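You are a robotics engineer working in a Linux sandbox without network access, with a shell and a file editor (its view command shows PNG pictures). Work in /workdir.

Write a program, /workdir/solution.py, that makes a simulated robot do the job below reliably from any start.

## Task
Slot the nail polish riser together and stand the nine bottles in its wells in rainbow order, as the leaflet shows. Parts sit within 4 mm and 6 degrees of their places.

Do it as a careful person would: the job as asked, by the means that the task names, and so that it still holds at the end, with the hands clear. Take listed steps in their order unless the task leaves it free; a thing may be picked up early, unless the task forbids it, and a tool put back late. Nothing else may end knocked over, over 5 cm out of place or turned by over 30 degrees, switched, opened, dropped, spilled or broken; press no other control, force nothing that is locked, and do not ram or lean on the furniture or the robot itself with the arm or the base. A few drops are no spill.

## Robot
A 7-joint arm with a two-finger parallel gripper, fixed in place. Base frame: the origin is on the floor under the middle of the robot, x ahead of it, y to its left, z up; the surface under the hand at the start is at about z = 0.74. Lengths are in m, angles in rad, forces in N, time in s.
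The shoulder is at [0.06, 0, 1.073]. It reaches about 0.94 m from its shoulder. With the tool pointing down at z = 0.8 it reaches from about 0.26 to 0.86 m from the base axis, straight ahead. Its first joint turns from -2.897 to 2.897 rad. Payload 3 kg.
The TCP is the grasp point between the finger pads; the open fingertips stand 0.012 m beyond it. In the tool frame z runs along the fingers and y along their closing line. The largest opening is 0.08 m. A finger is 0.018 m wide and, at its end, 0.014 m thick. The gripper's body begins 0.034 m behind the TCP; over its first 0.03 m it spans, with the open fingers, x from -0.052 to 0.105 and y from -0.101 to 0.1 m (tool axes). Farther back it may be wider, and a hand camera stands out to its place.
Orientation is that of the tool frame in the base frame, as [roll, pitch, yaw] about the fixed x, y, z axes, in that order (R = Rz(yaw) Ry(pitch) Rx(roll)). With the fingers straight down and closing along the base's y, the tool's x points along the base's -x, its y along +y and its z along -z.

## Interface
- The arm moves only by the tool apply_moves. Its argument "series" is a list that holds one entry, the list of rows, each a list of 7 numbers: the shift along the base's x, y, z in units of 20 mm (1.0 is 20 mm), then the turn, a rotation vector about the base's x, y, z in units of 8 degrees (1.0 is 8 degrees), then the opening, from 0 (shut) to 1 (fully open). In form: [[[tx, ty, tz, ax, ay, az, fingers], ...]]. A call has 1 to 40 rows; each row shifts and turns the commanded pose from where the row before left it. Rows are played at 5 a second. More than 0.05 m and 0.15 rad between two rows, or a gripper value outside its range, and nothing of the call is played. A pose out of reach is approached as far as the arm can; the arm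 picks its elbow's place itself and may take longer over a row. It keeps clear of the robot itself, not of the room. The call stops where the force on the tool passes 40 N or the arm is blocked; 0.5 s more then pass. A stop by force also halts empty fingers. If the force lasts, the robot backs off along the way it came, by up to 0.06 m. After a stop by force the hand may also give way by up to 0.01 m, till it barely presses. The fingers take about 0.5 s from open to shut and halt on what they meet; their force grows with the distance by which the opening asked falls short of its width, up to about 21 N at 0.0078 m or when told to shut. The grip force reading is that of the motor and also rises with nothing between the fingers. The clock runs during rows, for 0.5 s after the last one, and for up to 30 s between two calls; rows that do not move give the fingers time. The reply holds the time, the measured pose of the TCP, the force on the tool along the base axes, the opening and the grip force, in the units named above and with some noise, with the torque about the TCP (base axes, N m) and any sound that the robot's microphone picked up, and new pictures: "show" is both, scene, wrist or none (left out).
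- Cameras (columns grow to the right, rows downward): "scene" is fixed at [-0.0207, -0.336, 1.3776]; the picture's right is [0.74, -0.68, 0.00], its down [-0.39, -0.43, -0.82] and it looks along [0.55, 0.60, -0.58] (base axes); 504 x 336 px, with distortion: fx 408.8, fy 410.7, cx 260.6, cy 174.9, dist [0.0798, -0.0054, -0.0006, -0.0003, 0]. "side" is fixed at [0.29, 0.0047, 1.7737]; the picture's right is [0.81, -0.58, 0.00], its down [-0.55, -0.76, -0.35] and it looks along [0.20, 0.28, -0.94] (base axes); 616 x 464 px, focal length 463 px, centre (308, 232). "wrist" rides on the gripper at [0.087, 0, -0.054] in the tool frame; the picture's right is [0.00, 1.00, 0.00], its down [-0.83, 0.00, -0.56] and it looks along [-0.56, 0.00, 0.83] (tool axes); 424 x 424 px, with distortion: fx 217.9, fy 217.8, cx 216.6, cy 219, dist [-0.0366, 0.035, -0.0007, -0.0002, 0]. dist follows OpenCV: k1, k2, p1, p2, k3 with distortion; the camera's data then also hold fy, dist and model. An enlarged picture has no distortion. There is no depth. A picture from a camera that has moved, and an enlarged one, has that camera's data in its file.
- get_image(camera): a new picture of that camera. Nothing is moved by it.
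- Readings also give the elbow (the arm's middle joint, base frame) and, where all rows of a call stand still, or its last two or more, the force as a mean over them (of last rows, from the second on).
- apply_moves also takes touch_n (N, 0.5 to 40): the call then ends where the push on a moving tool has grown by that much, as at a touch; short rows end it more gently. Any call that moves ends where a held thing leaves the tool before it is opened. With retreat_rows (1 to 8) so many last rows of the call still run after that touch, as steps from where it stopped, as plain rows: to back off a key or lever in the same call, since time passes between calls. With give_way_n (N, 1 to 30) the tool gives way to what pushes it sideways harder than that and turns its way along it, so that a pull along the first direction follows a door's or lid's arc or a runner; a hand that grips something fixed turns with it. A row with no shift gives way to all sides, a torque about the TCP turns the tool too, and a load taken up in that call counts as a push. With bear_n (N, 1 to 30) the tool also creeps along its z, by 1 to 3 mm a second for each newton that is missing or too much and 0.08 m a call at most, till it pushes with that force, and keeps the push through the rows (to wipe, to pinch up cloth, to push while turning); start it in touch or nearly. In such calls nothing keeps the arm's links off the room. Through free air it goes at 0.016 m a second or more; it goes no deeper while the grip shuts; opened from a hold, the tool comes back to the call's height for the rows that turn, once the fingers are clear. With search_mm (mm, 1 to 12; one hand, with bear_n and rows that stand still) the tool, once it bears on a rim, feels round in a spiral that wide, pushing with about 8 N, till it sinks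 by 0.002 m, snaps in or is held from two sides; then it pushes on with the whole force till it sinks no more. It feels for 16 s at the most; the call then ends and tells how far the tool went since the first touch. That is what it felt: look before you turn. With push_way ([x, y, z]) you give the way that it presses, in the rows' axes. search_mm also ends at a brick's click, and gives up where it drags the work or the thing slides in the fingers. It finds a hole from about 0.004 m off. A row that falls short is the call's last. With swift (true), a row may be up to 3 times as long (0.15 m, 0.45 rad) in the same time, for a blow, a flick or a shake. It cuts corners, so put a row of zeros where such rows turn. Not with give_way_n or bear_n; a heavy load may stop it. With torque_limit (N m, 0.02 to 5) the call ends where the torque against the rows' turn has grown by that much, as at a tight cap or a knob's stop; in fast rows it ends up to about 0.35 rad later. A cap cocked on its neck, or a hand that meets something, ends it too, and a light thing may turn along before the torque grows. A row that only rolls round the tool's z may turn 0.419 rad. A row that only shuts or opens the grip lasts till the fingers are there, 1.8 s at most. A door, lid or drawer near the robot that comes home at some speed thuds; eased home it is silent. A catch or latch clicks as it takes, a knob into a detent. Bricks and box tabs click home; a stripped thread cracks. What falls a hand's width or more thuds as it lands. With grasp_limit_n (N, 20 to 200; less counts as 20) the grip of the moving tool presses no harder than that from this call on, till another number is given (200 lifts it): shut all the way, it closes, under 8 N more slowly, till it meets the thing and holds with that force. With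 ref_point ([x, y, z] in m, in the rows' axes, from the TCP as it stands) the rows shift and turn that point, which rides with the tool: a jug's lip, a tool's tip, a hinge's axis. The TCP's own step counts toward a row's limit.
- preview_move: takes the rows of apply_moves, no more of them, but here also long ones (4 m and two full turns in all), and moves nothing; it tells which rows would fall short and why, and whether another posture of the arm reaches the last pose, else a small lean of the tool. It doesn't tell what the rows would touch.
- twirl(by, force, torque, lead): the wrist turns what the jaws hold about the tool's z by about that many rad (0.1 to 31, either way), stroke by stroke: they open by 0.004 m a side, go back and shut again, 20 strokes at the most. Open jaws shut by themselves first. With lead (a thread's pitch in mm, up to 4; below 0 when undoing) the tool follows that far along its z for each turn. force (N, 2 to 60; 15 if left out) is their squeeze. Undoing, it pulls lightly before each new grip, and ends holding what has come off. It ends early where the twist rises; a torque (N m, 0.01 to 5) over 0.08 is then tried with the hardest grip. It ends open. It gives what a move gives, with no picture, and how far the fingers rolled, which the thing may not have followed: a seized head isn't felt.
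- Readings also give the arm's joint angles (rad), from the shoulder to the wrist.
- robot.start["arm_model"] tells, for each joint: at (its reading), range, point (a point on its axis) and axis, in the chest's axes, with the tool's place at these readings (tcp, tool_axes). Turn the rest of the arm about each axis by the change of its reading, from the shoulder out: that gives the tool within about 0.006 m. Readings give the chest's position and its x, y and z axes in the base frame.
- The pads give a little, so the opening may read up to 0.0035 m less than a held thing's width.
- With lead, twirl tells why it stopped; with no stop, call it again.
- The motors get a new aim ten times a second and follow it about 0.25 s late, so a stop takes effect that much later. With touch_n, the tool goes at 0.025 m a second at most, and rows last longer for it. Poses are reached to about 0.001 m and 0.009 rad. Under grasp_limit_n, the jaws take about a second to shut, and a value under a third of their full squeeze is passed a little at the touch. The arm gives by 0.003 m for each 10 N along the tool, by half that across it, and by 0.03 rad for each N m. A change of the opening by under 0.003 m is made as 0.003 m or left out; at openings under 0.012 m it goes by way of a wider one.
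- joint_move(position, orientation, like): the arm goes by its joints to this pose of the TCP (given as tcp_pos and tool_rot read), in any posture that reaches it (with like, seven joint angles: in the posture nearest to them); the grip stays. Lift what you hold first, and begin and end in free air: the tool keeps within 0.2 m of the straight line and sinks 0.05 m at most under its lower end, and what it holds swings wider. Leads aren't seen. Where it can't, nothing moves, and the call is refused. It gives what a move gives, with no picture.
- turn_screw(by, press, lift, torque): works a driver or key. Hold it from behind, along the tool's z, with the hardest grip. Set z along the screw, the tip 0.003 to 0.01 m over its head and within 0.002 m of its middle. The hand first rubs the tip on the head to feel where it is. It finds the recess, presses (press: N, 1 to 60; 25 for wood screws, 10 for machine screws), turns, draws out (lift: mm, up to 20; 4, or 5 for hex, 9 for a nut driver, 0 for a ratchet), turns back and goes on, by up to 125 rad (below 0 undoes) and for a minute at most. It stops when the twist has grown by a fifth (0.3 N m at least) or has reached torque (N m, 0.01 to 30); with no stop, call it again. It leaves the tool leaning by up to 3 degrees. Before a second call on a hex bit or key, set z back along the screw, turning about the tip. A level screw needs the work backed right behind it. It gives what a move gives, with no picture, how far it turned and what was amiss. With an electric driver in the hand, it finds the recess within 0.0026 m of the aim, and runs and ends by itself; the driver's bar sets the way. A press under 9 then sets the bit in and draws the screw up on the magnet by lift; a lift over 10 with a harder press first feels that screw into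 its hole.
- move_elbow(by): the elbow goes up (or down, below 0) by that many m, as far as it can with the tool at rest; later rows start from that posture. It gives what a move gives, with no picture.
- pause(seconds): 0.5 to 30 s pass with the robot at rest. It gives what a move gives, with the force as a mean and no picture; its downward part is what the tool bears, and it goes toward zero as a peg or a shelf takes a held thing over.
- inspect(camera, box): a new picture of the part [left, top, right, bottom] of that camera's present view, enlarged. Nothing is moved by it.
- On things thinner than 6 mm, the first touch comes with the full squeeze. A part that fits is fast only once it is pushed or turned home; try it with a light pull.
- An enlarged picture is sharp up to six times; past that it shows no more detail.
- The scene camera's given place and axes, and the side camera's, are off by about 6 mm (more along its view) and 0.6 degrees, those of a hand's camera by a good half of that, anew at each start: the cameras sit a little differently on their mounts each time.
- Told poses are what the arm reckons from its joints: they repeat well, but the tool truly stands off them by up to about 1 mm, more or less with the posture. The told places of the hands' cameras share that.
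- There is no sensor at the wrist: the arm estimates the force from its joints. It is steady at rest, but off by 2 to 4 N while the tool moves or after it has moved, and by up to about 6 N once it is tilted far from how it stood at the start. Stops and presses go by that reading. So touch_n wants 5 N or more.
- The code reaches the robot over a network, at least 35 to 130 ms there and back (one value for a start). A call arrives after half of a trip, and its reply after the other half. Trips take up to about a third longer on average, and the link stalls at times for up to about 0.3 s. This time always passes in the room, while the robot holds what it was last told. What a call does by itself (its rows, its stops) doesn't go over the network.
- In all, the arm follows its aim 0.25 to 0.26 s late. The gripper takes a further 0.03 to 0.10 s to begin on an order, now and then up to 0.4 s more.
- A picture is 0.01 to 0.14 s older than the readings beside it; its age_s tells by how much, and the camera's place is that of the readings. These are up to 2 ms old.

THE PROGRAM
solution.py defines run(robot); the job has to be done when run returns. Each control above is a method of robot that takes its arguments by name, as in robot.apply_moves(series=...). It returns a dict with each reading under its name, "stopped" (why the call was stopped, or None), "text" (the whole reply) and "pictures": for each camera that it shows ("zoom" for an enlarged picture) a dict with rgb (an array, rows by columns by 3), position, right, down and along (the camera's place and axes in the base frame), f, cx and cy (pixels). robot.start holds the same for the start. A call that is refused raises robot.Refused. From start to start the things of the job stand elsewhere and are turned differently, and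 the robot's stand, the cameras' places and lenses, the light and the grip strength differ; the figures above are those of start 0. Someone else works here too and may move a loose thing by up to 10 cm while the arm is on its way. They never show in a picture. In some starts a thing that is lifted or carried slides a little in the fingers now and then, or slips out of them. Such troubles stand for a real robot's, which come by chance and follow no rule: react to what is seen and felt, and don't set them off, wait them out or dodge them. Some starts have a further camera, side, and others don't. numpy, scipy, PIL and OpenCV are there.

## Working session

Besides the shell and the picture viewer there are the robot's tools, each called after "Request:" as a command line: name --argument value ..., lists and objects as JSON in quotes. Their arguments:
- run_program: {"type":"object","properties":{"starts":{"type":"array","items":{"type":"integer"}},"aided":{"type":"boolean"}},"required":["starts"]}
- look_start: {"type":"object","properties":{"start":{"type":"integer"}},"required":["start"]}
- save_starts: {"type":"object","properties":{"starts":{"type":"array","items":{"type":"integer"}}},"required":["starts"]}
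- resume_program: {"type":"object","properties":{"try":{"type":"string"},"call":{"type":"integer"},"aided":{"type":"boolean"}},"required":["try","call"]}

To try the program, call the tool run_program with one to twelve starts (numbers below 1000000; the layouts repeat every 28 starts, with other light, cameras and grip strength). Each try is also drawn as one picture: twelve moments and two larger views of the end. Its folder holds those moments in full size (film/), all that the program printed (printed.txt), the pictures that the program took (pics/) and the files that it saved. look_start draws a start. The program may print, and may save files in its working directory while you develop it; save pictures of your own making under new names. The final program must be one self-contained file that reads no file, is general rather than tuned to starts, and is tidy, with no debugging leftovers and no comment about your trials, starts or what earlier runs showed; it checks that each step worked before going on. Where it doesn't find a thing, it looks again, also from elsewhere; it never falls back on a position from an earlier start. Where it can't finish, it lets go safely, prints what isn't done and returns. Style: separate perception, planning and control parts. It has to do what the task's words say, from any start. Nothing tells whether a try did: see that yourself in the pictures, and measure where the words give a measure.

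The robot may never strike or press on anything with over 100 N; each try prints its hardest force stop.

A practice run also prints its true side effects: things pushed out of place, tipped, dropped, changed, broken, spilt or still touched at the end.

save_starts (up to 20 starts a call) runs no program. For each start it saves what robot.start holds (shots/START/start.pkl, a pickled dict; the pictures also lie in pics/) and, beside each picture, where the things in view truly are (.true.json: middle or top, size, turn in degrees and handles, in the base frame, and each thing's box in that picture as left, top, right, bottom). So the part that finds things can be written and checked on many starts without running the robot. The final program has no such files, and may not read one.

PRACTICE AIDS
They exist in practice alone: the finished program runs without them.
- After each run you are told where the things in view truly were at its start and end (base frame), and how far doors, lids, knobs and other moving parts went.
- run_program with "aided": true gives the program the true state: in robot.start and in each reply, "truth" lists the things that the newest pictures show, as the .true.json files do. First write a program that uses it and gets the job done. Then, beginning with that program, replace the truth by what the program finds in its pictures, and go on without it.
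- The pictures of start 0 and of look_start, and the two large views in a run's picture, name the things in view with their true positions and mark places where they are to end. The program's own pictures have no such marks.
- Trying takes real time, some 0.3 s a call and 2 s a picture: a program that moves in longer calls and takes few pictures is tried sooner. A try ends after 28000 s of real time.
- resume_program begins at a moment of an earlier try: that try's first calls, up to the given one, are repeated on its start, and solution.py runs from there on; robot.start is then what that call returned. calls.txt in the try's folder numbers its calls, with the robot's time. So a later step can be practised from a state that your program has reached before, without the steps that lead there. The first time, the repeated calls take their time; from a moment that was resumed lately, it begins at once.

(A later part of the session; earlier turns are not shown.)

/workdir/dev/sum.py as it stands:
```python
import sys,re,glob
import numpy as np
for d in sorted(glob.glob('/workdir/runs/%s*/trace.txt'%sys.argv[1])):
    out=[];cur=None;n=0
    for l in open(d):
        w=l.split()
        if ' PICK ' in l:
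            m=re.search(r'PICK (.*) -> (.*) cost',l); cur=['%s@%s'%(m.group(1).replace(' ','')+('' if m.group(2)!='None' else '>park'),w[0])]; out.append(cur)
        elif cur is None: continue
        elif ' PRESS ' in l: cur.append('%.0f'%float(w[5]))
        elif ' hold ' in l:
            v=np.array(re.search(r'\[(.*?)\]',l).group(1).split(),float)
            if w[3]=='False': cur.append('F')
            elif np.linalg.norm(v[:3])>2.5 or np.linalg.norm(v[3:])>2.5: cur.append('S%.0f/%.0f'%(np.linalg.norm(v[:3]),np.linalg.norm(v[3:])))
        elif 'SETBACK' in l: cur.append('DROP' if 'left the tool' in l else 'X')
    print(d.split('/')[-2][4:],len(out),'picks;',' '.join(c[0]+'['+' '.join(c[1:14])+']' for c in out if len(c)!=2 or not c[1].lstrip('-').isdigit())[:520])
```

Request:
run_program --starts '[38,39,47,55,52,32,34,28,40,48,51,45]' --aided false

```text
start 38: the program ran to its end; ended at 730 s after 398 calls; force stops 0; side effects: none; picture: runs/020_start38/film.png
truly, at the start (base frame, m): riser base middle [0.491, 0.144, 0.756], turned 145.0 degrees; stepped side panel middle [0.567, -0.221, 0.803], turned -90.0 degrees; stepped side panel middle [0.567, -0.269, 0.803], turned -90.0 degrees; riser shelf middle [0.418, 0.342, 0.753], turned -1.0 degrees; riser shelf middle [0.588, 0.42, 0.756], turned -90.0 degrees; riser shelf middle [0.704, 0.335, 0.756], turned -88.0 degrees; polish bottle middle [0.433, -0.044, 0.779], turned 36.0 degrees; polish bottle middle [0.629, -0.156, 0.787], turned -90.0 degrees; polish bottle middle [0.505, -0.032, 0.787], turned -90.0 degrees; polish bottle middle [0.499, -0.145, 0.787], turned -164.0 degrees; polish bottle middle [0.629, -0.032, 0.787], turned -90.0 degrees; polish bottle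 middle [0.518, -0.089, 0.787], turned -103.0 degrees; polish bottle middle [0.567, -0.032, 0.787], turned -90.0 degrees; polish bottle middle [0.442, -0.134, 0.779], turned -130.0 degrees; polish bottle middle [0.6, -0.101, 0.787], turned -86.0 degrees; beige felt board middle [0.66, 0.14, 0.744], turned -90.0 degrees
truly, at the end (base frame, m): riser base middle [0.493, 0.145, 0.756], turned 146.0 degrees; stepped side panel middle [0.406, 0.204, 0.804], turned -34.0 degrees; stepped side panel middle [0.58, 0.085, 0.804], turned -34.0 degrees; riser shelf middle [0.494, 0.145, 0.816], turned -34.0 degrees; riser shelf middle [0.521, 0.185, 0.846], turned 146.0 degrees; riser shelf middle [0.465, 0.103, 0.786], turned 146.0 degrees; polish bottle middle [0.472, 0.218, 0.883], turned 7.0 degrees; polish bottle middle [0.521, 0.184, 0.883], turned -112.0 degrees; polish bottle middle [0.571, 0.15, 0.883], turned -136.0 degrees; polish bottle middle [0.444, 0.178, 0.853], turned -122.0 degrees; polish bottle middle [0.493, 0.144, 0.853], turned -16.0 degrees; polish bottle middle [0.544, 0.111, 0.853], turned -38.0 degrees; polish bottle middle [0.416, 0.137, 0.823], turned -57.0 degrees; polish bottle middle [0.465, 0.104, 0.823], turned -43.0 degrees; polish bottle middle [0.514, 0.069, 0.823], turned -171.0 degrees; beige felt board middle [0.66, 0.14, 0.744], turned -90.0 degrees
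Setback: stopped in row 4: the held thing left the tool; the commanded pose is now the measured one
Setback: the riser stands a little differently
Setback: the riser stands a little differently
Setback: the riser stands a little differently
Setback: stopped in row 3: the held thing left the tool; the commanded pose is now the measured one
Setback: stopped in row 3: the held thing left the tool; the commanded pose is now the measured one
The riser is built and the nine bottles stand in rainbow order.

start 39: the program ran to its end; ended at 509 s after 278 calls; force stops 0; side effects: none; picture: runs/020_start39/film.png
truly, at the start (base frame, m): riser base middle [0.342, 0.638, 0.756], turned 42.0 degrees; stepped side panel middle [0.557, 0.315, 0.803], turned -45.0 degrees; stepped side panel middle [0.591, 0.281, 0.803], turned -45.0 degrees; riser shelf middle [0.074, 0.721, 0.756], turned 140.0 degrees; riser shelf middle [0.119, 0.783, 0.756], turned -45.0 degrees; riser shelf middle [0.218, 0.857, 0.756], turned -13.0 degrees; polish bottle middle [0.568, 0.401, 0.787], turned 169.0 degrees; polish bottle middle [0.321, 0.249, 0.779], turned -37.0 degrees; polish bottle middle [0.474, 0.412, 0.787], turned -113.0 degrees; polish bottle middle [0.314, 0.353, 0.779], turned -26.0 degrees; polish bottle middle [0.467, 0.493, 0.787], turned -45.0 degrees; polish bottle middle [0.502, 0.359, 0.787], turned -58.0 degrees; polish bottle middle [0.403, 0.486, 0.787], turned 170.0 degrees; polish bottle middle [0.346, 0.445, 0.787], turned 169.0 degrees; polish bottle middle [0.39, 0.396, 0.787], turned 39.0 degrees; panel holder middle [0.581, 0.305, 0.756], turned -45.0 degrees
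truly, at the end (base frame, m): riser base middle [0.342, 0.638, 0.756], turned 42.0 degrees; stepped side panel middle [0.264, 0.568, 0.804], turned 42.0 degrees; stepped side panel middle [0.421, 0.708, 0.804], turned 42.0 degrees; riser shelf middle [0.376, 0.601, 0.786], turned 42.0 degrees; riser shelf middle [0.342, 0.638, 0.816], turned 42.0 degrees; riser shelf middle [0.309, 0.675, 0.846], turned 42.0 degrees; polish bottle middle [0.265, 0.636, 0.883], turned 175.0 degrees; polish bottle middle [0.31, 0.675, 0.883], turned -33.0 degrees; polish bottle middle [0.354, 0.716, 0.883], turned -143.0 degrees; polish bottle middle [0.298, 0.598, 0.853], turned 28.0 degrees; polish bottle middle [0.342, 0.637, 0.853], turned 39.0 degrees; polish bottle middle [0.387, 0.677, 0.853], turned 23.0 degrees; polish bottle middle [0.332, 0.561, 0.823], turned -153.0 degrees; polish bottle middle [0.376, 0.602, 0.823], turned -126.0 degrees; polish bottle middle [0.42, 0.641, 0.823], turned 110.0 degrees; beige felt board middle [0.368, 0.636, 0.744], turned -45.0 degrees
Setback: stopped in row 6: the held thing left the tool; the commanded pose is now the measured one
The riser is built and the nine bottles stand in rainbow order.

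start 47: the program ran to its end; ended at 553 s after 270 calls; force stops 0; side effects: none; picture: runs/020_start47/film.png
truly, at the start (base frame, m): riser base middle [0.554, 0.305, 0.756], turned 24.0 degrees; stepped side panel middle [0.617, -0.071, 0.803], turned -90.0 degrees; stepped side panel middle [0.617, -0.119, 0.803], turned -90.0 degrees; riser shelf middle [0.502, 0.575, 0.753], turned -71.0 degrees; riser shelf middle [0.638, 0.57, 0.756], turned -90.0 degrees; riser shelf middle [0.715, 0.57, 0.756], turned -90.0 degrees; polish bottle middle [0.623, 0.07, 0.787], turned 174.0 degrees; polish bottle middle [0.46, 0.092, 0.779], turned -70.0 degrees; polish bottle middle [0.555, 0.118, 0.787], turned -90.0 degrees; polish bottle middle [0.549, -0.019, 0.787], turned -42.0 degrees; polish bottle middle [0.546, 0.04, 0.787], turned -10.0 degrees; polish bottle middle [0.673, 0.002, 0.787], turned -71.0 degrees; polish bottle middle [0.623, 0.141, 0.787], turned -65.0 degrees; polish bottle middle [0.385, 0.096, 0.779], turned 51.0 degrees; polish bottle middle [0.679, 0.056, 0.787], turned -90.0 degrees
truly, at the end (base frame, m): riser base middle [0.554, 0.305, 0.756], turned 25.0 degrees; stepped side panel middle [0.459, 0.261, 0.804], turned 25.0 degrees; stepped side panel middle [0.649, 0.349, 0.804], turned 25.0 degrees; riser shelf middle [0.575, 0.26, 0.786], turned -155.0 degrees; riser shelf middle [0.554, 0.305, 0.816], turned -155.0 degrees; riser shelf middle [0.533, 0.351, 0.846], turned -155.0 degrees; polish bottle middle [0.48, 0.327, 0.883], turned -168.0 degrees; polish bottle middle [0.534, 0.352, 0.883], turned -26.0 degrees; polish bottle middle [0.589, 0.376, 0.883], turned -77.0 degrees; polish bottle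 middle [0.5, 0.28, 0.853], turned 136.0 degrees; polish bottle middle [0.555, 0.306, 0.853], turned 70.0 degrees; polish bottle middle [0.609, 0.331, 0.853], turned -1.0 degrees; polish bottle middle [0.521, 0.236, 0.823], turned -23.0 degrees; polish bottle middle [0.575, 0.26, 0.823], turned -44.0 degrees; polish bottle middle [0.63, 0.285, 0.823], turned -130.0 degrees; beige felt board middle [0.71, 0.29, 0.744], turned -90.0 degrees
Setback: stopped in row 8: the held thing left the tool; the commanded pose is now the measured one
The riser is built and the nine bottles stand in rainbow order.

start 55: the program ran to its end; ended at 688 s after 387 calls; force stops 0; side effects: none; picture: runs/020_start55/film.png
truly, at the start (base frame, m): riser base middle [0.274, 0.479, 0.756], turned -138.0 degrees; stepped side panel middle [0.582, 0.283, 0.803], turned -45.0 degrees; stepped side panel middle [0.615, 0.248, 0.803], turned -45.0 degrees; riser shelf middle [0.091, 0.699, 0.756], turned -45.0 degrees; riser shelf middle [0.146, 0.754, 0.756], turned -45.0 degrees; riser shelf middle [0.202, 0.83, 0.756], turned -61.0 degrees; polish bottle middle [0.292, 0.284, 0.779], turned -167.0 degrees; polish bottle middle [0.58, 0.372, 0.787], turned -45.0 degrees; polish bottle middle [0.499, 0.454, 0.787], turned 156.0 degrees; polish bottle middle [0.536, 0.329, 0.787], turned -45.0 degrees; polish bottle middle [0.512, 0.281, 0.787], turned 133.0 degrees; polish bottle middle [0.352, 0.334, 0.779], turned 119.0 degrees; polish bottle middle [0.496, 0.355, 0.787], turned 37.0 degrees; polish bottle middle [0.464, 0.403, 0.787], turned 63.0 degrees; polish bottle middle [0.536, 0.416, 0.787], turned -45.0 degrees; beige felt board middle [0.394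, 0.605, 0.744], turned -45.0 degrees
truly, at the end (base frame, m): riser base middle [0.271, 0.478, 0.756], turned -137.0 degrees; stepped side panel middle [0.345, 0.548, 0.81], turned 43.0 degrees; stepped side panel middle [0.192, 0.405, 0.797], turned 43.0 degrees; riser shelf middle [0.303, 0.441, 0.786], turned 43.0 degrees; riser shelf middle [0.267, 0.476, 0.816], turned 43.0 degrees; riser shelf middle [0.231, 0.511, 0.846], turned 43.0 degrees; polish bottle middle [0.187, 0.469, 0.879], turned -174.0 degrees; polish bottle middle [0.23, 0.51, 0.883], turned -81.0 degrees; polish bottle middle [0.273, 0.55, 0.886], turned 112.0 degrees; polish bottle middle [0.222, 0.435, 0.849], turned 27.0 degrees; polish bottle middle [0.265, 0.475, 0.853], turned -139.0 degrees; polish bottle middle [0.31, 0.515, 0.857], turned 74.0 degrees; polish bottle middle [0.257, 0.399, 0.819], turned 72.0 degrees; polish bottle middle [0.301, 0.44, 0.823], turned 140.0 degrees; polish bottle middle [0.344, 0.481, 0.826], turned 51.0 degrees; beige felt board middle [0.394, 0.605, 0.744], turned -45.0 degrees
Setback: the riser is no longer where it was
The riser is built and the nine bottles stand in rainbow order.

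start 52: the program ran to its end; ended at 818 s after 426 calls; force stops 0; side effects: none; picture: runs/020_start52/film.png
truly, at the start (base frame, m): riser base middle [0.474, 0.151, 0.755], turned 7.0 degrees; stepped side panel middle [0.567, -0.221, 0.803], turned -90.0 degrees; stepped side panel middle [0.567, -0.269, 0.803], turned -90.0 degrees; riser shelf middle [0.438, 0.444, 0.753], turned 119.0 degrees; riser shelf middle [0.588, 0.42, 0.756], turned -90.0 degrees; riser shelf middle [0.665, 0.42, 0.756], turned -90.0 degrees; polish bottle middle [0.528, -0.032, 0.787], turned -161.0 degrees; polish bottle middle [0.629, -0.156, 0.787], turned -90.0 degrees; polish bottle middle [0.396, 0.001, 0.779], turned 141.0 degrees; polish bottle middle [0.567, -0.156, 0.787], turned -90.0 degrees; polish bottle middle [0.615, -0.026, 0.787], turned -139.0 degrees; polish bottle middle [0.462, 0.0, 0.779], turned 31.0 degrees; polish bottle middle [0.429, -0.088, 0.779], turned 163.0 degrees; polish bottle middle [0.505, -0.156, 0.787], turned -90.0 degrees; polish bottle middle [0.629, -0.094, 0.787], turned -90.0 degrees; beige felt board middle [0.66, 0.14, 0.744], turned -90.0 degrees
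truly, at the end (base frame, m): riser base middle [0.506, 0.159, 0.756], turned 8.0 degrees; stepped side panel middle [0.61, 0.173, 0.804], turned 8.0 degrees; stepped side panel middle [0.402, 0.145, 0.804], turned 8.0 degrees; riser shelf middle [0.513, 0.109, 0.786], turned -172.0 degrees; riser shelf middle [0.507, 0.159, 0.816], turned 8.0 degrees; riser shelf middle [0.5, 0.208, 0.846], turned -172.0 degrees; polish bottle middle [0.417, 0.207, 0.87], turned -98.0 degrees; polish bottle middle [0.403, 0.266, 0.755], turned -126.0 degrees; polish bottle middle [0.537, 0.227, 0.872], turned 78.0 degrees; polish bottle middle [0.567, -0.156, 0.787], turned -90.0 degrees; polish bottle middle [0.615, -0.026, 0.787], turned -139.0 degrees; polish bottle middle [0.462, 0.0, 0.779], turned 31.0 degrees; polish bottle middle [0.429, -0.088, 0.779], turned 163.0 degrees; polish bottle middle [0.505, -0.156, 0.787], turned -90.0 degrees; polish bottle middle [0.629, -0.094, 0.787], turned -90.0 degrees; leaflet middle [0.945, 0.26, 0.873], turned -90.0 degrees
Setback: stopped in row 3: the held thing left the tool; the commanded pose is now the measured one
Setback: the riser stands a little differently
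Setback: the riser stands a little differently
Setback: stopped in row 4: the held thing left the tool; the commanded pose is now the measured one
Stopped: it isn't getting any further. Not in place: left panel, right panel, bottom shelf, middle shelf, top shelf, red, orange, yellow, green, teal, blue, purple, pink, black.

start 32: the program ran to its end; ended at 557 s after 279 calls; force stops 0; side effects: none; picture: runs/020_start32/film.png
truly, at the start (base frame, m): riser base middle [0.577, 0.29, 0.756], turned -90.0 degrees; stepped side panel middle [0.567, -0.071, 0.803], turned -90.0 degrees; stepped side panel middle [0.567, -0.119, 0.803], turned -90.0 degrees; riser shelf middle [0.388, 0.511, 0.748], turned 72.0 degrees; riser shelf middle [0.585, 0.638, 0.756], turned -88.0 degrees; riser shelf middle [0.715, 0.579, 0.756], turned -117.0 degrees; polish bottle middle [0.372, 0.155, 0.779], turned -145.0 degrees; polish bottle middle [0.633, -0.023, 0.787], turned 22.0 degrees; polish bottle middle [0.421, 0.135, 0.755], turned -89.0 degrees; polish bottle middle [0.567, -0.006, 0.787], turned -90.0 degrees; polish bottle middle [0.465, 0.053, 0.779], turned -103.0 degrees; polish bottle middle [0.567, 0.081, 0.787], turned -95.0 degrees; polish bottle middle [0.373, 0.08, 0.779], turned 135.0 degrees; polish bottle middle [0.505, -0.006, 0.787], turned -90.0 degrees; polish bottle middle [0.624, 0.11, 0.787], turned -115.0 degrees; panel holder middle [0.577, -0.095, 0.756], turned -90.0 degrees
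truly, at the end (base frame, m): riser base middle [0.577, 0.29, 0.756], turned -90.0 degrees; stepped side panel middle [0.577, 0.395, 0.804], turned -90.0 degrees; stepped side panel middle [0.577, 0.185, 0.804], turned -90.0 degrees; riser shelf middle [0.527, 0.289, 0.786], turned 90.0 degrees; riser shelf middle [0.577, 0.29, 0.816], turned -90.0 degrees; riser shelf middle [0.627, 0.289, 0.846], turned -90.0 degrees; polish bottle middle [0.627, 0.349, 0.883], turned 117.0 degrees; polish bottle middle [0.627, 0.289, 0.883], turned -36.0 degrees; polish bottle middle [0.627, 0.229, 0.883], turned -147.0 degrees; polish bottle middle [0.576, 0.349, 0.853], turned -120.0 degrees; polish bottle middle [0.577, 0.289, 0.853], turned 145.0 degrees; polish bottle middle [0.577, 0.229, 0.853], turned -117.0 degrees; polish bottle middle [0.526, 0.349, 0.823], turned -86.0 degrees; polish bottle middle [0.528, 0.29, 0.823], turned -104.0 degrees; polish bottle middle [0.528, 0.228, 0.823], turned 177.0 degrees; beige felt board middle [0.66, 0.29, 0.744], turned -90.0 degrees
The riser is built and the nine bottles stand in rainbow order.

start 34: the program ran to its end; ended at 547 s after 265 calls; force stops 0; side effects: none; picture: runs/020_start34/film.png
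truly, at the start (base frame, m): riser base middle [0.577, 0.29, 0.756], turned -90.0 degrees; stepped side panel middle [0.567, -0.071, 0.803], turned -90.0 degrees; stepped side panel middle [0.567, -0.119, 0.803], turned -90.0 degrees; riser shelf middle [0.422, 0.49, 0.753], turned -161.0 degrees; riser shelf middle [0.588, 0.57, 0.756], turned -90.0 degrees; riser shelf middle [0.714, 0.547, 0.756], turned 96.0 degrees; polish bottle middle [0.381, 0.016, 0.779], turned 26.0 degrees; polish bottle middle [0.621, 0.025, 0.787], turned -89.0 degrees; polish bottle middle [0.499, 0.07, 0.787], turned -177.0 degrees; polish bottle middle [0.426, 0.084, 0.779], turned -52.0 degrees; polish bottle middle [0.629, 0.118, 0.787], turned -90.0 degrees; polish bottle middle [0.503, 0.015, 0.787], turned -19.0 degrees; polish bottle middle [0.567, 0.118, 0.787], turned -90.0 degrees; polish bottle middle [0.371, 0.168, 0.779], turned -95.0 degrees; polish bottle middle [0.554, 0.069, 0.787], turned -162.0 degrees; beige felt board middle [0.66, 0.29, 0.744], turned -90.0 degrees
truly, at the end (base frame, m): riser base middle [0.577, 0.29, 0.756], turned -90.0 degrees; stepped side panel middle [0.578, 0.395, 0.804], turned -90.0 degrees; stepped side panel middle [0.578, 0.185, 0.804], turned -90.0 degrees; riser shelf middle [0.528, 0.291, 0.786], turned 90.0 degrees; riser shelf middle [0.578, 0.291, 0.816], turned -90.0 degrees; riser shelf middle [0.628, 0.291, 0.846], turned -90.0 degrees; polish bottle middle [0.629, 0.35, 0.883], turned -51.0 degrees; polish bottle middle [0.629, 0.291, 0.883], turned -151.0 degrees; polish bottle middle [0.628, 0.232, 0.883], turned 86.0 degrees; polish bottle middle [0.577, 0.352, 0.853], turned 71.0 degrees; polish bottle middle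 [0.579, 0.291, 0.853], turned -161.0 degrees; polish bottle middle [0.579, 0.231, 0.853], turned -36.0 degrees; polish bottle middle [0.528, 0.35, 0.823], turned -162.0 degrees; polish bottle middle [0.527, 0.291, 0.823], turned 46.0 degrees; polish bottle middle [0.529, 0.231, 0.823], turned 177.0 degrees; beige felt board middle [0.66, 0.29, 0.744], turned -90.0 degrees
Setback: stopped in row 10: the force on the tool changed by as much as was asked; the commanded pose now lies on the row's line, as far along as the tool got
Setback: shelf 1 is no longer where it was
The riser is built and the nine bottles stand in rainbow order.

start 28: the program ran to its end; ended at 481 s after 249 calls; force stops 0; side effects: none; picture: runs/020_start28/film.png
truly, at the start (base frame, m): riser base middle [0.606, 0.251, 0.756], turned 173.0 degrees; stepped side panel middle [0.567, -0.121, 0.803], turned -90.0 degrees; stepped side panel middle [0.567, -0.169, 0.803], turned -90.0 degrees; riser shelf middle [0.444, 0.522, 0.754], turned -46.0 degrees; riser shelf middle [0.588, 0.52, 0.756], turned -90.0 degrees; riser shelf middle [0.693, 0.495, 0.756], turned -83.0 degrees; polish bottle middle [0.582, 0.012, 0.787], turned -7.0 degrees; polish bottle middle [0.618, -0.065, 0.787], turned 116.0 degrees; polish bottle middle [0.518, 0.016, 0.787], turned -48.0 degrees; polish bottle middle [0.643, 0.064, 0.787], turned 34.0 degrees; polish bottle middle [0.363, 0.127, 0.779], turned 13.0 degrees; polish bottle middle [0.405, -0.026, 0.779], turned 70.0 degrees; polish bottle middle [0.521, -0.073, 0.787], turned 105.0 degrees; polish bottle middle [0.392, 0.037, 0.779], turned 112.0 degrees; polish bottle middle [0.629, 0.006, 0.787], turned -90.0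 degrees; panel holder middle [0.577, -0.145, 0.756], turned -90.0 degrees
truly, at the end (base frame, m): riser base middle [0.606, 0.251, 0.756], turned 173.0 degrees; stepped side panel middle [0.711, 0.238, 0.804], turned -7.0 degrees; stepped side panel middle [0.502, 0.263, 0.804], turned -7.0 degrees; riser shelf middle [0.607, 0.25, 0.816], turned 173.0 degrees; riser shelf middle [0.601, 0.2, 0.786], turned -7.0 degrees; riser shelf middle [0.613, 0.299, 0.846], turned -7.0 degrees; polish bottle middle [0.554, 0.306, 0.883], turned -31.0 degrees; polish bottle middle [0.614, 0.299, 0.883], turned 116.0 degrees; polish bottle middle [0.673, 0.291, 0.883], turned -27.0 degrees; polish bottle middle [0.548, 0.258, 0.853], turned 49.0 degrees; polish bottle middle [0.607, 0.251, 0.853], turned -103.0 degrees; polish bottle middle [0.667, 0.242, 0.853], turned 22.0 degrees; polish bottle middle [0.542, 0.207, 0.823], turned 151.0 degrees; polish bottle middle [0.602, 0.201, 0.823], turned 25.0 degrees; polish bottle middle [0.661, 0.193, 0.823], turned -8.0 degrees; beige felt board middle [0.66, 0.24, 0.744], turned -90.0 degrees
The riser is built and the nine bottles stand in rainbow order.

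start 40: the program ran to its end; ended at 508 s after 266 calls; force stops 0; side effects: none; picture: runs/020_start40/film.png
truly, at the start (base frame, m): riser base middle [0.309, 0.578, 0.756], turned -45.0 degrees; stepped side panel middle [0.557, 0.315, 0.803], turned -45.0 degrees; stepped side panel middle [0.591, 0.281, 0.803], turned -45.0 degrees; riser shelf middle [0.008, 0.661, 0.752], turned 159.0 degrees; riser shelf middle [0.119, 0.783, 0.756], turned -45.0 degrees; riser shelf middle [0.173, 0.838, 0.756], turned -45.0 degrees; polish bottle middle [0.467, 0.405, 0.787], turned -45.0 degrees; polish bottle middle [0.555, 0.405, 0.787], turned -45.0 degrees; polish bottle middle [0.38, 0.405, 0.787], turned -45.0 degrees; polish bottle middle [0.505, 0.352, 0.787], turned -85.0 degrees; polish bottle middle [0.499, 0.474, 0.787], turned 115.0 degrees; polish bottle middle [0.275, 0.294, 0.779], turned -121.0 degrees; polish bottle middle [0.441, 0.453, 0.787], turned 29.0 degrees; polish bottle middle [0.402, 0.362, 0.787], turned -53.0 degrees; polish bottle middle [0.247, 0.35, 0.779], turned 127.0 degrees; beige felt board middle [0.368, 0.636, 0.744], turned -45.0 degrees
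truly, at the end (base frame, m): riser base middle [0.309, 0.577, 0.756], turned -45.0 degrees; stepped side panel middle [0.235, 0.652, 0.804], turned -45.0 degrees; stepped side panel middle [0.383, 0.503, 0.804], turned -45.0 degrees; riser shelf middle [0.275, 0.542, 0.786], turned 135.0 degrees; riser shelf middle [0.309, 0.578, 0.816], turned -45.0 degrees; riser shelf middle [0.345, 0.613, 0.846], turned 135.0 degrees; polish bottle middle [0.303, 0.656, 0.883], turned -132.0 degrees; polish bottle middle [0.344, 0.614, 0.883], turned -111.0 degrees; polish bottle middle [0.387, 0.569, 0.883], turned -138.0 degrees; polish bottle middle [0.267, 0.621, 0.853], turned -120.0 degrees; polish bottle middle [0.309, 0.578, 0.853], turned 42.0 degrees; polish bottle middle [0.351, 0.537, 0.853], turned 28.0 degrees; polish bottle middle [0.233, 0.584, 0.823], turned -61.0 degrees; polish bottle middle [0.275, 0.541, 0.823], turned -65.0 degrees; polish bottle middle [0.318, 0.5, 0.823], turned -4.0 degrees; beige felt board middle [0.368, 0.636, 0.744], turned -45.0 degrees
The riser is built and the nine bottles stand in rainbow order.

start 48: the program ran to its end; ended at 525 s after 287 calls; force stops 0; side effects: none; picture: runs/020_start48/film.png
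truly, at the start (base frame, m): riser base middle [0.303, 0.658, 0.756], turned -153.0 degrees; stepped side panel middle [0.522, 0.351, 0.803], turned -45.0 degrees; stepped side panel middle [0.556, 0.317, 0.803], turned -45.0 degrees; riser shelf middle [0.029, 0.764, 0.756], turned -45.0 degrees; riser shelf middle [-0.032, 0.591, 0.748], turned 105.0 degrees; riser shelf middle [0.195, 0.837, 0.756], turned -154.0 degrees; polish bottle middle [0.419, 0.371, 0.787], turned -152.0 degrees; polish bottle middle [0.52, 0.441, 0.787], turned -45.0 degrees; polish bottle middle [0.249, 0.326, 0.779], turned 163.0 degrees; polish bottle middle [0.476, 0.397, 0.787], turned -45.0 degrees; polish bottle middle [0.371, 0.488, 0.787], turned 48.0 degrees; polish bottle middle [0.329, 0.354, 0.779], turned 163.0 degrees; polish bottle middle [0.394, 0.441, 0.787], turned 112.0 degrees; polish bottle middle [0.248, 0.411, 0.779], turned -141.0 degrees; polish bottle middle [0.476, 0.484, 0.787], turned -45.0 degrees; beige felt board middle [0.332, 0.672, 0.744], turned -45.0 degrees
truly, at the end (base frame, m): riser base middle [0.303, 0.658, 0.756], turned -153.0 degrees; stepped side panel middle [0.209, 0.612, 0.804], turned 27.0 degrees; stepped side panel middle [0.397, 0.706, 0.804], turned 27.0 degrees; riser shelf middle [0.304, 0.659, 0.816], turned -153.0 degrees; riser shelf middle [0.326, 0.615, 0.786], turned 27.0 degrees; riser shelf middle [0.28, 0.704, 0.846], turned -153.0 degrees; polish bottle middle [0.227, 0.677, 0.883], turned -166.0 degrees; polish bottle middle [0.28, 0.703, 0.883], turned 0.0 degrees; polish bottle middle [0.333, 0.73, 0.883], turned -106.0 degrees; polish bottle middle [0.251, 0.632, 0.853], turned -29.0 degrees; polish bottle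 middle [0.304, 0.659, 0.853], turned 82.0 degrees; polish bottle middle [0.357, 0.685, 0.853], turned 98.0 degrees; polish bottle middle [0.272, 0.588, 0.823], turned 135.0 degrees; polish bottle middle [0.325, 0.615, 0.823], turned -83.0 degrees; polish bottle middle [0.379, 0.642, 0.823], turned -123.0 degrees; beige felt board middle [0.332, 0.672, 0.744], turned -45.0 degrees
Setback: stopped in row 4: the held thing left the tool; the commanded pose is now the measured one
Setback: stopped in row 3: the held thing left the tool; the commanded pose is now the measured one
The riser is built and the nine bottles stand in rainbow order.

start 51: the program ran to its end; ended at 475 s after 249 calls; force stops 0; side effects: none; picture: runs/020_start51/film.png
truly, at the start (base frame, m): riser base middle [0.412, 0.597, 0.756], turned 48.0 degrees; stepped side panel middle [0.628, 0.315, 0.803], turned -45.0 degrees; stepped side panel middle [0.662, 0.281, 0.803], turned -45.0 degrees; riser shelf middle [0.112, 0.637, 0.753], turned -157.0 degrees; riser shelf middle [0.19, 0.783, 0.756], turned -45.0 degrees; riser shelf middle [0.244, 0.838, 0.756], turned -45.0 degrees; polish bottle middle [0.358, 0.284, 0.779], turned -8.0 degrees; polish bottle middle [0.557, 0.318, 0.787], turned 62.0 degrees; polish bottle middle [0.45, 0.405, 0.787], turned -45.0 degrees; polish bottle middle [0.634, 0.397, 0.787], turned -16.0 degrees; polish bottle middle [0.538, 0.493, 0.787], turned -45.0 degrees; polish bottle middle [0.494, 0.361, 0.787], turned -45.0 degrees; polish bottle middle [0.411, 0.353, 0.779], turned 111.0 degrees; polish bottle middle [0.352, 0.381, 0.779], turned 104.0 degrees; polish bottle middle [0.566, 0.43, 0.787], turned 27.0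 degrees; panel holder middle [0.652, 0.305, 0.756], turned -45.0 degrees
truly, at the end (base frame, m): riser base middle [0.412, 0.597, 0.756], turned 48.0 degrees; stepped side panel middle [0.341, 0.52, 0.804], turned 48.0 degrees; stepped side panel middle [0.483, 0.675, 0.804], turned 48.0 degrees; riser shelf middle [0.449, 0.564, 0.786], turned -132.0 degrees; riser shelf middle [0.412, 0.598, 0.816], turned -133.0 degrees; riser shelf middle [0.375, 0.63, 0.846], turned -132.0 degrees; polish bottle middle [0.335, 0.586, 0.883], turned 2.0 degrees; polish bottle middle [0.376, 0.629, 0.883], turned 81.0 degrees; polish bottle middle [0.416, 0.674, 0.883], turned -39.0 degrees; polish bottle middle [0.372, 0.554, 0.853], turned 30.0 degrees; polish bottle middle [0.412, 0.598, 0.853], turned 50.0 degrees; polish bottle middle [0.453, 0.642, 0.853], turned -78.0 degrees; polish bottle middle [0.408, 0.52, 0.823], turned 178.0 degrees; polish bottle middle [0.449, 0.565, 0.823], turned 179.0 degrees; polish bottle middle [0.489, 0.609, 0.823], turned 111.0 degrees; beige felt board middle [0.438, 0.636, 0.744], turned -45.0 degrees
The riser is built and the nine bottles stand in rainbow order.

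start 45: the program ran to its end; ended at 469 s after 248 calls; force stops 0; side effects: none; picture: runs/020_start45/film.png
truly, at the start (base frame, m): riser base middle [0.584, -0.376, 0.756], turned 133.0 degrees; stepped side panel middle [0.245, -0.557, 0.803], turned -135.0 degrees; stepped side panel middle [0.211, -0.591, 0.803], turned -135.0 degrees; riser shelf middle [0.562, -0.008, 0.748], turned -151.0 degrees; riser shelf middle [0.713, -0.119, 0.756], turned -135.0 degrees; riser shelf middle [0.815, -0.172, 0.756], turned 31.0 degrees; polish bottle middle [0.294, -0.501, 0.787], turned -154.0 degrees; polish bottle middle [0.41, -0.469, 0.787], turned -125.0 degrees; polish bottle middle [0.307, -0.407, 0.787], turned -13.0 degrees; polish bottle middle [0.21, -0.284, 0.779], turned -142.0 degrees; polish bottle middle [0.301, -0.281, 0.779], turned -134.0 degrees; polish bottle middle [0.234, -0.348, 0.779], turned 64.0 degrees; polish bottle middle [0.394, -0.324, 0.787], turned 124.0 degrees; polish bottle middle [0.207, -0.404, 0.755], turned -135.0 degrees; polish bottle middle [0.378, -0.511, 0.787], turned -135.0 degrees; panel holder middle [0.235, -0.581, 0.756], turned -135.0 degrees
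truly, at the end (base frame, m): riser base middle [0.584, -0.376, 0.756], turned 133.0 degrees; stepped side panel middle [0.513, -0.3, 0.804], turned -47.0 degrees; stepped side panel middle [0.657, -0.452, 0.804], turned -47.0 degrees; riser shelf middle [0.549, -0.41, 0.786], turned 133.0 degrees; riser shelf middle [0.622, -0.342, 0.846], turned 133.0 degrees; riser shelf middle [0.585, -0.376, 0.816], turned -47.0 degrees; polish bottle middle [0.581, -0.299, 0.883], turned -141.0 degrees; polish bottle middle [0.622, -0.343, 0.883], turned -122.0 degrees; polish bottle middle [0.664, -0.386, 0.883], turned -7.0 degrees; polish bottle middle [0.543, -0.333, 0.853], turned 104.0 degrees; polish bottle middle [0.585, -0.376, 0.853], turned 163.0 degrees; polish bottle middle [0.627, -0.42, 0.853], turned 14.0 degrees; polish bottle middle [0.508, -0.367, 0.823], turned 162.0 degrees; polish bottle middle [0.548, -0.411, 0.823], turned -155.0 degrees; polish bottle middle [0.59, -0.454, 0.823], turned -38.0 degrees; beige felt board middle [0.566, -0.368, 0.744], turned -135.0 degrees
The riser is built and the nine bottles stand in rainbow order.
```

```bash
cd /workdir && python dev/sum.py 020 && cut -c1-150 runs/020_start52/trace.txt | grep -v "measure \(panel\|shelf\) . True" | sed -n 1,200p | cut -c1-130 | awk '$1>=20' | head -190
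```

```text
start28 14 picks; 
start32 16 picks; teal>park@132[] yellow>park@147[]
start34 16 picks; shelf1@52[X] shelf3@55[X] teal@176[9 1]
start38 20 picks; shelf1@80[DROP] shelf2@94[S1/6 33 S1/7 34 S0/4 17 18 16 S0/4 16 X S1/7 32] black@324[DROP] purple@367[DROP]
start39 15 picks; panel2@20[9 9 S1/4 9 8 -0] shelf3@101[S3/2 -0] purple@214[DROP]
start40 14 picks; shelf3@52[12 0] shelf1@86[18 S0/4 16 17 1]
start45 14 picks; shelf1@84[S5/0 1]
start47 15 picks; green@149[DROP] green@195[10 2]
start48 16 picks; panel2@20[10 9 1] yellow@143[DROP] yellow@157[DROP]
start51 14 picks; 
start52 17 picks; panel2@20[5 S0/3 4] panel1@42[7 7 -3] shelf3@65[19 19 19 19 4 3] shelf1@103[S5/0 3 4] shelf2@121[S6/0 4 4] orange@139[DROP] red@166[12 2] yellow@235[9 X] shelf2@260[6 6] yellow@278[10 9 X] shelf2@307[6 7] yellow@325[10 10 10 10 10 10 9 10 -1] shelf2@381[DROP]
start55 20 picks; panel1@40[10 0] panel1@65[X] shelf2@141[9 1] red@256[S3/3 0] green@272[10 1] teal@309[12 12 2]
  20    50   riser True m 0.96 n 963 [-0.2 -0.2 -0.2  0.   0.1  0. ] 
  20    50 find -> missing []
  20    50 surveyed; mount [ 0.8  2.5 -0.4 -0.2  0.3 -0.1] real 215s
  20    50 PICK panel 2 -> right panel cost 0.8 at [ 0.568 -0.222  0.802] tilt 0 pick [-0.  0. -0.] put [97.  0. -3.] open 16 real
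  26    81 PUT panel 2 -> right panel
  28    86   hold True m 0.82 n 116 [-0.3 -0.6  0.3 -0.1  0.4 -0.3] 
  28    86   riser True m 0.98 n 58 [0.7 0.2 0.2 0.1 0.2 0. ] 
  30    89   hold True m 0.84 n 116 [-0.1 -0.2  0.2 -0.1  0.2  0.1] 
  30    89   riser True m 0.99 n 52 [-0.  -0.2 -0.  -0.  -0.   0. ] 
  33    93   hold True m 0.91 n 116 [ 0.4 -0.1 -0.5 -0.1 -0.1  0. ] 
  33    93   PRESS 7 height 4.7 [ 0.7 -1.3  3.9 -0.6 -0.1 -0.2]
  35    94   hold True m 0.86 n 109 [ 0.2  0.  -0.2 -0.1  2.5  0.1] 
  35    94   PRESS 14 height 4.1 [ 1.  -1.7  0.5 -2.7  0.1 -0.2]
  38    98   riser True m 0.97 n 57 [ 0.8 -0.3 -0.1 -0.   0.  -0.3] 
  42   105   riser True m 0.74 n 689 [-1.2 -0.6  1.4 -0.6  0.7 -0.1] 
  42   105 PICK panel 1 -> left panel cost 1.8 at [ 0.568 -0.27   0.803] tilt 1 pick [-0. -1. -1.] put [97.  1. -2.] open 24 real 
  48   121 PUT panel 1 -> left panel
  50   126   hold True m 0.91 n 114 [-1.2 -0.6  0.4 -0.   0.8 -0.3] 
  50   126   riser True m 0.95 n 58 [ 1.4  0.9 -0.5 -0.1  0.7 -0.2] 
  52   129   hold True m 0.89 n 114 [-0.1 -0.2  0.1 -0.2  0.1  0.1] 
  52   129   riser True m 0.93 n 53 [0.2 0.1 0.  0.  0.1 0.1] 
  55   132   hold True m 0.88 n 113 [ 0.  -0.1 -0.1 -0.1 -0.1  0.1] 
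  55   132   PRESS 7 height 7.4 [ 1.2 -0.5  6.7  0.5 -0.1  0. ]
  57   134   hold True m 0.89 n 112 [-0.  -0.1 -0.  -0.1 -0.   0. ] 
  57   134   PRESS 14 height 7.4 [ 1.2 -0.3  6.8  0.4 -0.  -0. ]
  59   135   hold True m 0.89 n 112 [ 0. -0.  0. -0. -0. -0.] 
  59   135   riser True m 0.93 n 53 [-0.4 -0.2 -0.  -0.   0.1  0. ] 
  62   138   hold True m 0.87 n 112 [ 0.  0. -0.  0.  0.  0.] 
  62   138   PRESS 7 height -2.9 [-0.2 -1.  -3.1 -0.2  0.   0.1]
  65   141   riser True m 0.91 n 61 [ 0.1 -0.5 -0.2 -0.1 -0.1  0.4] 
  65   141 PICK shelf 3 -> bottom shelf cost 0.3 at [0.44  0.444 0.753] tilt 3 pick [118.   2.  -2.] put [187.   1.   1.] open 62 
  71   152 PUT shelf 3 -> bottom shelf
  73   156   hold True m 0.96 n 120 [-0.8 -0.8 -0.2  0.3 -0.2  0.1] 
  73   156   riser True m 0.84 n 48 [ 0.2  1.2 -0.6 -0.4 -0.4  0.5] 
  75   160   hold True m 0.96 n 120 [-0.1 -0.   0.1  0.1 -0.   0. ] 
  75   160   riser None m 0.84 n 19 [ 0.  0.  0. -0.  0.  0.] 
  78   162   hold True m 0.95 n 120 [-0.  -0.  -0.   0.1 -0.   0. ] 
  78   162   PRESS 7 height 18.8 [-2.   0.9 18.4 -0.1  0.2  0.2]
  80   163   hold True m 0.95 n 120 [ 0.   0.  -0.   0.1  0.  -0. ] 
  80   163   riser None m 0.92 n 15 [ 0.  0.  0. -0.  0.  0.] 
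  83   166   hold True m 0.95 n 120 [-0. -0.  0.  0. -0.  0.] 
  83   166   PRESS 7 height 18.7 [-1.4  0.5 18.3 -0.1  0.2 -0.3]
  85   167   hold True m 0.95 n 120 [ 0.  0. -0.  0.  0. -0.] 
  85   167   riser None m 0.92 n 15 [ 0.  0.  0. -0.  0.  0.] 
  88   169   hold True m 0.95 n 120 [-0. -0. -0.  0.  0.  0.] 
  88   169   PRESS 7 height 18.7 [-1.2 -0.4 18.5  0.1  0.  -0.3]
  90   170   hold True m 0.96 n 120 [ 0.  0. -0.  0.  0. -0.] 
  90   170   riser None m 0.90 n 15 [ 0.  0.  0. -0.  0.  0.] 
  93   173   hold True m 0.95 n 120 [-0. -0. -0.  0. -0.  0.] 
  93   173   PRESS 7 height 19.1 [-2.3  1.4 18.4 -0.2 -0.2  0.5]
  95   174   hold True m 0.96 n 120 [ 0.  0. -0.  0.  0. -0.] 
  95   174   riser None m 0.89 n 15 [ 0.  0.  0. -0.  0.  0.] 
  98   177   hold True m 0.93 n 121 [ 0.1  0.1 -0.2 -0.1  0.3  0.1] 
  98   177   PRESS 7 height 4.2 [ 0.2  0.7  3.2  0.2  0.4 -0.3]
 100   179   hold True m 0.93 n 120 [-0.1 -0.   0.1  0.  -0.2 -0.1] 
 100   179   PRESS 14 height 2.7 [ 0.4  0.3  2.5 -0.3  0.  -0.3]
 103   182   riser True m 0.72 n 193 [-2.3  0.   0.6 -0.1 -2.8 -0.8] 
 103   182 PICK shelf 1 -> middle shelf cost 0.6 at [0.589 0.418 0.757] tilt 1 pick [90.  0.  1.] put [187.   4.   1.] open 58 rea
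 109   194 PUT shelf 1 -> middle shelf
 111   198   hold True m 0.95 n 132 [-1.1 -0.9  4.3  0.1  0.4  0. ] 
 111   198   riser True m 0.80 n 110 [-1.2  0.4 -0.8 -0.4  0.8  0.3] 
 113   202   hold True m 0.96 n 131 [-0.2 -0.   0.2 -0.  -0.1  0. ] 
 113   202   riser True m 0.80 n 117 [ 0.6 -1.1  0.8  0.1 -0.3 -0.4] 
 116   206   hold True m 0.94 n 131 [ 0.   0.   0.  -0.1 -0.2  0. ] 
 116   206   PRESS 7 height 3.4 [-1.5  0.2  1.9 -0.1 -0.6  0.7]
 118   207   hold True m 0.93 n 131 [ 0.   0.  -0.3  0.2 -0.6 -0.2] 
 118   207   PRESS 14 height 4.2 [-1.8 -0.5  2.  -0.2 -0.9  0.4]
 121   210   riser True m 0.73 n 371 [ 0.2  0.4 -0.3 -0.1 -0.5  0.2] 
 121   210 PICK shelf 2 -> top shelf cost 0.3 at [0.667 0.419 0.756] tilt 1 pick [90.  0.  1.] put [ 7. -4. -2.] open 62 real 964s
 127   222 PUT shelf 2 -> top shelf
 129   226   hold True m 0.94 n 135 [-0.1 -0.9  5.7  0.   0.2  0. ] 
 129   226   riser True m 0.94 n 156 [ 0.6 -0.8  0.4  0.3 -0.4  0. ] 
 131   230   hold True m 0.96 n 135 [-0.1 -0.1  0.2 -0.  -0.1  0. ] 
 131   230   riser True m 0.93 n 174 [ 0.3 -0.3  0.4  0.2  0.1 -0.1] 
 134   233   hold True m 0.97 n 137 [-0.2 -0.   0.  -0.1  1.  -0.1] 
 134   233   PRESS 7 height 4.1 [ 0.5  0.2  1.4 -0.   1.3  0. ]
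 136   235   hold True m 0.95 n 141 [-0.2 -0.  -0.2 -0.2  1.1 -0. ] 
 136   235   PRESS 14 height 4.5 [ 0.1  0.3  1.1  0.7  1.5 -0. ]
 139   238   riser True m 0.90 n 327 [ 0.1  0.8 -0.2  0.1  0.1 -0.2] 
 139   238 PICK orange -> orange cost 0.1 at [ 0.63  -0.157  0.787] tilt 0 pick [-44.   0.   0.] put [-8. -4. -0.] open 34 real 10
 141   244   measure orange True m 0.95 n 138 [-0.6  0.3 -0.1  0.   0.   0. ] 
 143   249   measure orange True m 0.89 n 138 [ 0.1 -0.1 -0.1  0.   0.   0. ] 
 145   252    stop: stopped in row 3: the held thing left the tool; the commanded pose is now the measured one w 0.0 F [0.7, -0.6,
 145   252 SETBACK stopped in row 3: the held thing left the tool; the commanded pose is now the measured one
 150   263   riser True m 0.76 n 334 [-0.6 -1.2  1.  -0.5 -0.   0.3] 
 150   263 find -> missing []
 150   263 PICK orange -> orange cost 0.5 at [ 0.63  -0.157  0.787] tilt 0 pick [-29.   0.   0.] put [-23.  -4.   0.] open 34 real
 152   272   measure orange True m 0.95 n 138 [-0.3  0.1  0.   0.   0.   0. ] 
 154   276   measure orange True m 0.87 n 137 [-0.3 -0.   0.2  0.   0.   0. ] 
 156   279 PUT orange -> orange
 158   283   hold True m 0.88 n 99 [0. 0. 0. 0. 0. 0.] 
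 158   283   riser True m 0.84 n 521 [ 0.2  1.1 -1.3  0.5  0.  -0.3] 
 160   287   hold True m 0.89 n 100 [0. 0. 0. 0. 0. 0.] 
 160   287   riser True m 0.90 n 313 [ 0.   0.1  0.4  0.  -0.1  0. ] 
 163   290   hold True m 0.90 n 75 [0. 0. 0. 0. 0. 0.] 
 163   290   PRESS 7 height 1.3 [ 0.6  0.9  1.3 -0.1 -0.   0. ]
 166   293   riser True m 0.85 n 585 [-0.1 -0.2 -0.6 -0.1  0.   0.1] 
 166   293   measure orange True m 0.96 n 113 [ 0.7  0.   0.3  0.3  0.7 -0. ] 
 166   293 PICK red -> red cost 0.7 at [ 0.529 -0.033  0.787] tilt 0 pick [-4. 10.  0.] put [-8.  6. -0.] open 34 real 1287s
 168   299   measure red True m 0.94 n 137 [ 0.  -0.5 -0.1  0.   0.   0. ] 
 170   304   measure red True m 0.89 n 138 [-0.2  0.  -0.1  0.   0.   0. ] 
 172   306 PUT red -> red
 174   310   hold True m 0.84 n 94 [ 0.  0.  0.  0. -0.  0.] 
 174   310   riser True m 0.84 n 387 [ 1.  -0.4 -0.5 -0.2 -0.3 -0.2] 
 176   313   hold True m 0.84 n 96 [ 0.  0.  0.  0. -0.  0.] 
 176   313   riser True m 0.81 n 328 [ 0.  -0.4  0.2  0.1 -0.   0. ] 
 179   316   hold True m 0.86 n 96 [ 0.  0.  0.  0. -0.  0.] 
 179   316   PRESS 7 height 11.6 [ 1.5 -0.2 11.4 -0.4  0.1  0. ]
 181   317   hold True m 0.85 n 95 [ 0.  0.  0.  0. -0.  0.] 
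 181   317   riser True m 0.81 n 332 [-0.1  0.2  0.1  0.  -0.   0. ] 
 184   320   hold True m 0.87 n 72 [ 0.  0.  0.  0. -0.  0.] 
 184   320   PRESS 7 height 2.0 [ 0.1  0.2  1.9  0.1 -0.3 -0. ]
 187   323   riser True m 0.82 n 557 [-0.2  0.  -0.2  0.1  0.1  0.1] 
 187   323   measure red True m 0.93 n 113 [ 0.5 -1.   0.3  0.8  0.7  0. ] 
 187   323 PICK yellow -> yellow cost 1.4 at [ 0.397 -0.     0.779] tilt 0 pick [-0. 10. -0.] put [-8.  6. -0.] open 34 real 1425s
 189   329   measure yellow True m 0.97 n 137 [-0.1 -0.4 -0.4  0.   0.   0. ] 
 191   333   measure yellow True m 0.93 n 137 [0.  0.1 0.3 0.  0.  0. ] 
 193   336 PUT yellow -> yellow
 195   339   hold True m 0.87 n 93 [ 0.  0.  0.  0. -0.  0.] 
 195   339   riser True m 0.87 n 712 [-0.8  0.3  0.4  0.1  0.3 -0. ] 
 197   343   hold True m 0.91 n 90 [ 0.  0.  0.  0. -0.  0.] 
 197   343   riser True m 0.87 n 383 [-0.1  0.1  0.1 -0.1 -0.   0.1] 
 200   346   hold True m 0.83 n 71 [ 0.  0.  0.  0. -0.  0.] 
 200   346   PRESS 7 height 1.6 [ 1.2  1.   1.5  0.2 -0.   0. ]
 203   350   riser True m 0.87 n 709 [-0.2  0.2 -0.2  0.1  0.1 -0. ] 
 203   350   measure yellow True m 0.95 n 114 [ 1.   0.1  0.3  0.6  0.3 -0. ] 
 203   350 PICK yellow -> yellow cost 0.4 at [0.522 0.207 0.884] tilt 3 pick [37. -2. -2.] put [-23.  -3.   1.] open 34 real 1547s
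 205   353   measure yellow True m 0.98 n 113 [ 2.8  0.5  0.8  0.2 -3.2  0.1] 
 207   358   measure yellow True m 0.86 n 114 [ 1.6 -0.2  0.4 -0.  -3.  -0.3] 
 209   360 PUT yellow -> yellow
 211   364   hold True m 0.91 n 100 [0. 0. 0. 0. 0. 0.] 
 211   364   riser True m 0.87 n 595 [ 0.2 -0.  -0.2 -0.  -0.  -0.1] 
 213   367   hold True m 0.93 n 100 [0. 0. 0. 0. 0. 0.] 
 213   367   riser True m 0.88 n 339 [ 0.1 -0.3  0.5 -0.1 -0.   0.1] 
 216   371   hold True m 0.89 n 75 [0. 0. 0. 0. 0. 0.] 
 216   371   PRESS 7 height 0.6 [ 1.   0.4  0.5 -0.1 -0.2  0. ]
 219   375   riser True m 0.86 n 579 [-0.4  0.6 -0.3  0.1  0.1 -0.2] 
 219   375   measure yellow True m 0.96 n 113 [ 0.9  0.   0.4  0.6  0.5 -0. ] 
 219   375 PICK yellow -> yellow cost 0.7 at [0.522 0.207 0.885] tilt 3 pick [37. -3. -2.] put [-23.  -3.   1.] open 34 real 1635s
 221   378   measure yellow True m 0.98 n 114 [ 2.8  0.1  0.4  0.1 -3.2 -0. ] 
 223   383   measure yellow True m 0.87 n 113 [ 1.3 -0.4  0.3 -0.4 -2.5  0.3] 
 225   386 PUT yellow -> yellow
 227   389   hold True m 0.91 n 97 [0. 0. 0. 0. 0. 0.] 
 227   389   riser True m 0.87 n 590 [ 0.3 -0.3  0.2  0.1 -0.1 -0.1] 
 229   392   hold True m 0.93 n 97 [0. 0. 0. 0. 0. 0.] 
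 229   392   riser True m 0.84 n 339 [-0.  -0.1  0.3 -0.1  0.   0.1] 
 232   396   hold True m 0.91 n 73 [0. 0. 0. 0. 0. 0.] 
 232   396   PRESS 7 height 0.9 [ 0.5  0.4  0.8 -0.2  0.  -0. ]
 235   399   riser True m 0.85 n 583 [-0.3  0.2 -0.4  0.1  0.  -0.1] 
 235   399   measure yellow True m 0.96 n 113 [ 1.  -0.4  0.3  0.5  0.4  0. ] 
 235   399 PICK yellow -> yellow cost 0.9 at [0.523 0.206 0.885] tilt 3 pick [ 6.  7. -0.] put [-8.  6.  0.] open 34 real 1711s
 237   402   measure yellow True m 0.85 n 114 [-0.9 -0.1 -0.7  0.   0.   0. ] 
 239   406   measure yellow True m 0.83 n 114 [ 3.4  0.2  1.5  0.2 -3.4 -0.3] 
 242   410 PUT yellow -> yellow
 244   412   hold True m 0.87 n 93 [ 0.  0.  0.  0. -0.  0.] 
 244   412   riser True m 0.86 n 713 [ 0.1 -0.2  0.1  0.1 -0.  -0.1] 
 246   416   hold True m 0.91 n 94 [ 0.  0.  0.  0. -0.  0.] 
 246   416   riser True m 0.86 n 334 [ 0.2 -0.   0.3 -0.  -0.   0.1] 
 249   418   hold True m 0.85 n 97 [ 0.  0.  0.  0. -0.  0.] 
 249   418   PRESS 7 height 8.9 [ 1.6  0.1  8.7 -0.2 -0.1  0. ]
 251   420   hold True m 0.91 n 94 [ 0.  0.  0.  0. -0.  0.] 
 251   420   riser True m 0.86 n 329 [-0.7 -0.4  0.2 -0.1 -0.2  0.2] 
 251   420 SETBACK the riser stands a little differently
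 252   424 PUT yellow -> None
 254   428   hold True m 0.89 n 93 [ 0.  0.  0.  0. -0.  0.] 
 256   432   hold True m 0.90 n 95 [ 0.  0.  0.  0. -0.  0.] 
 260   438   measure yellow True m 0.98 n 137 [-0.6  0.  -0.7  0.2 -0.2 -0.1] 
 260   438 PICK shelf 2 -> top shelf cost 3.3 at [0.465 0.199 0.844] tilt 4 pick [187.  -9.   1.] put [187.  -7.   1.] open 62 rea
 266   455 PUT shelf 2 -> top shelf
 268   457   hold True m 0.14 n 199 [-1.5 -0.9 -0.5 -0.1  1.  -0.5] 
 268   457   riser True m 0.72 n 266 [ 0.3  0.9 -0.7 -1.  -0.1 -0. ] 
 270   462   hold True m 0.86 n 116 [ 0.1 -0.1 -0.1 -0.1  0.1 -0.1] 
 270   462   riser True m 0.72 n 232 [-0.7 -0.2  0.2 -0.2  0.  -0. ] 
 273   466   hold True m 0.97 n 79 [ 0.2  0.  -0.1  0.1 -1.1  0.1] 
 273   466   PRESS 7 height 5.8 [-2.2 -0.2  2.4 -0.7 -1.4  0.1]
 275   467   hold True m 0.96 n 80 [ 0.1 -0.  -0.1  0.1 -0.9  0. ] 
 275   467   PRESS 14 height 6.4 [-3.2 -0.3  2.3 -1.1 -1.6  0.1]
 278   470   riser True m 0.75 n 556 [ 0.8  0.6  0.8  0.3  0.2 -0.1] 
 278   470 PICK yellow -> yellow cost 0.8 at [0.52  0.399 0.787] tilt 0 pick [ 38. -10.  -0.] put [-23. -14.  -0.] open 34 real 19
 280   476   measure yellow True m 0.97 n 137 [ 1.3 -0.2 -0.3  0.   0.   0. ] 
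 282   481   measure yellow True m 0.87 n 135 [-0.5 -0.4  1.   0.   0.   0. ] 
 284   484 PUT yellow -> yellow
 286   487   hold True m 0.89 n 102 [0. 0. 0. 0. 0. 0.] 
 286   487   riser True m 0.83 n 475 [-0.1 -1.  -0.6  0.5 -0.1  0.1] 
 288   491   hold True m 0.89 n 102 [0. 0. 0. 0. 0. 0.] 
 288   491   riser True m 0.79 n 278 [ 0.3  0.4  0.3  0.  -0.1  0. ] 
 291   494   hold True m 0.88 n 102 [0. 0. 0. 0. 0. 0.] 
 291   494   PRESS 7 height 9.7 [ 1.1  1.5  9.5  0.1 -0.2 -0. ]
 293   495   hold True m 0.90 n 103 [0. 0. 0. 0. 0. 0.] 
 293   495   riser True m 0.85 n 231 [-0.3  0.1 -0.   0.   0.  -0. ] 
```

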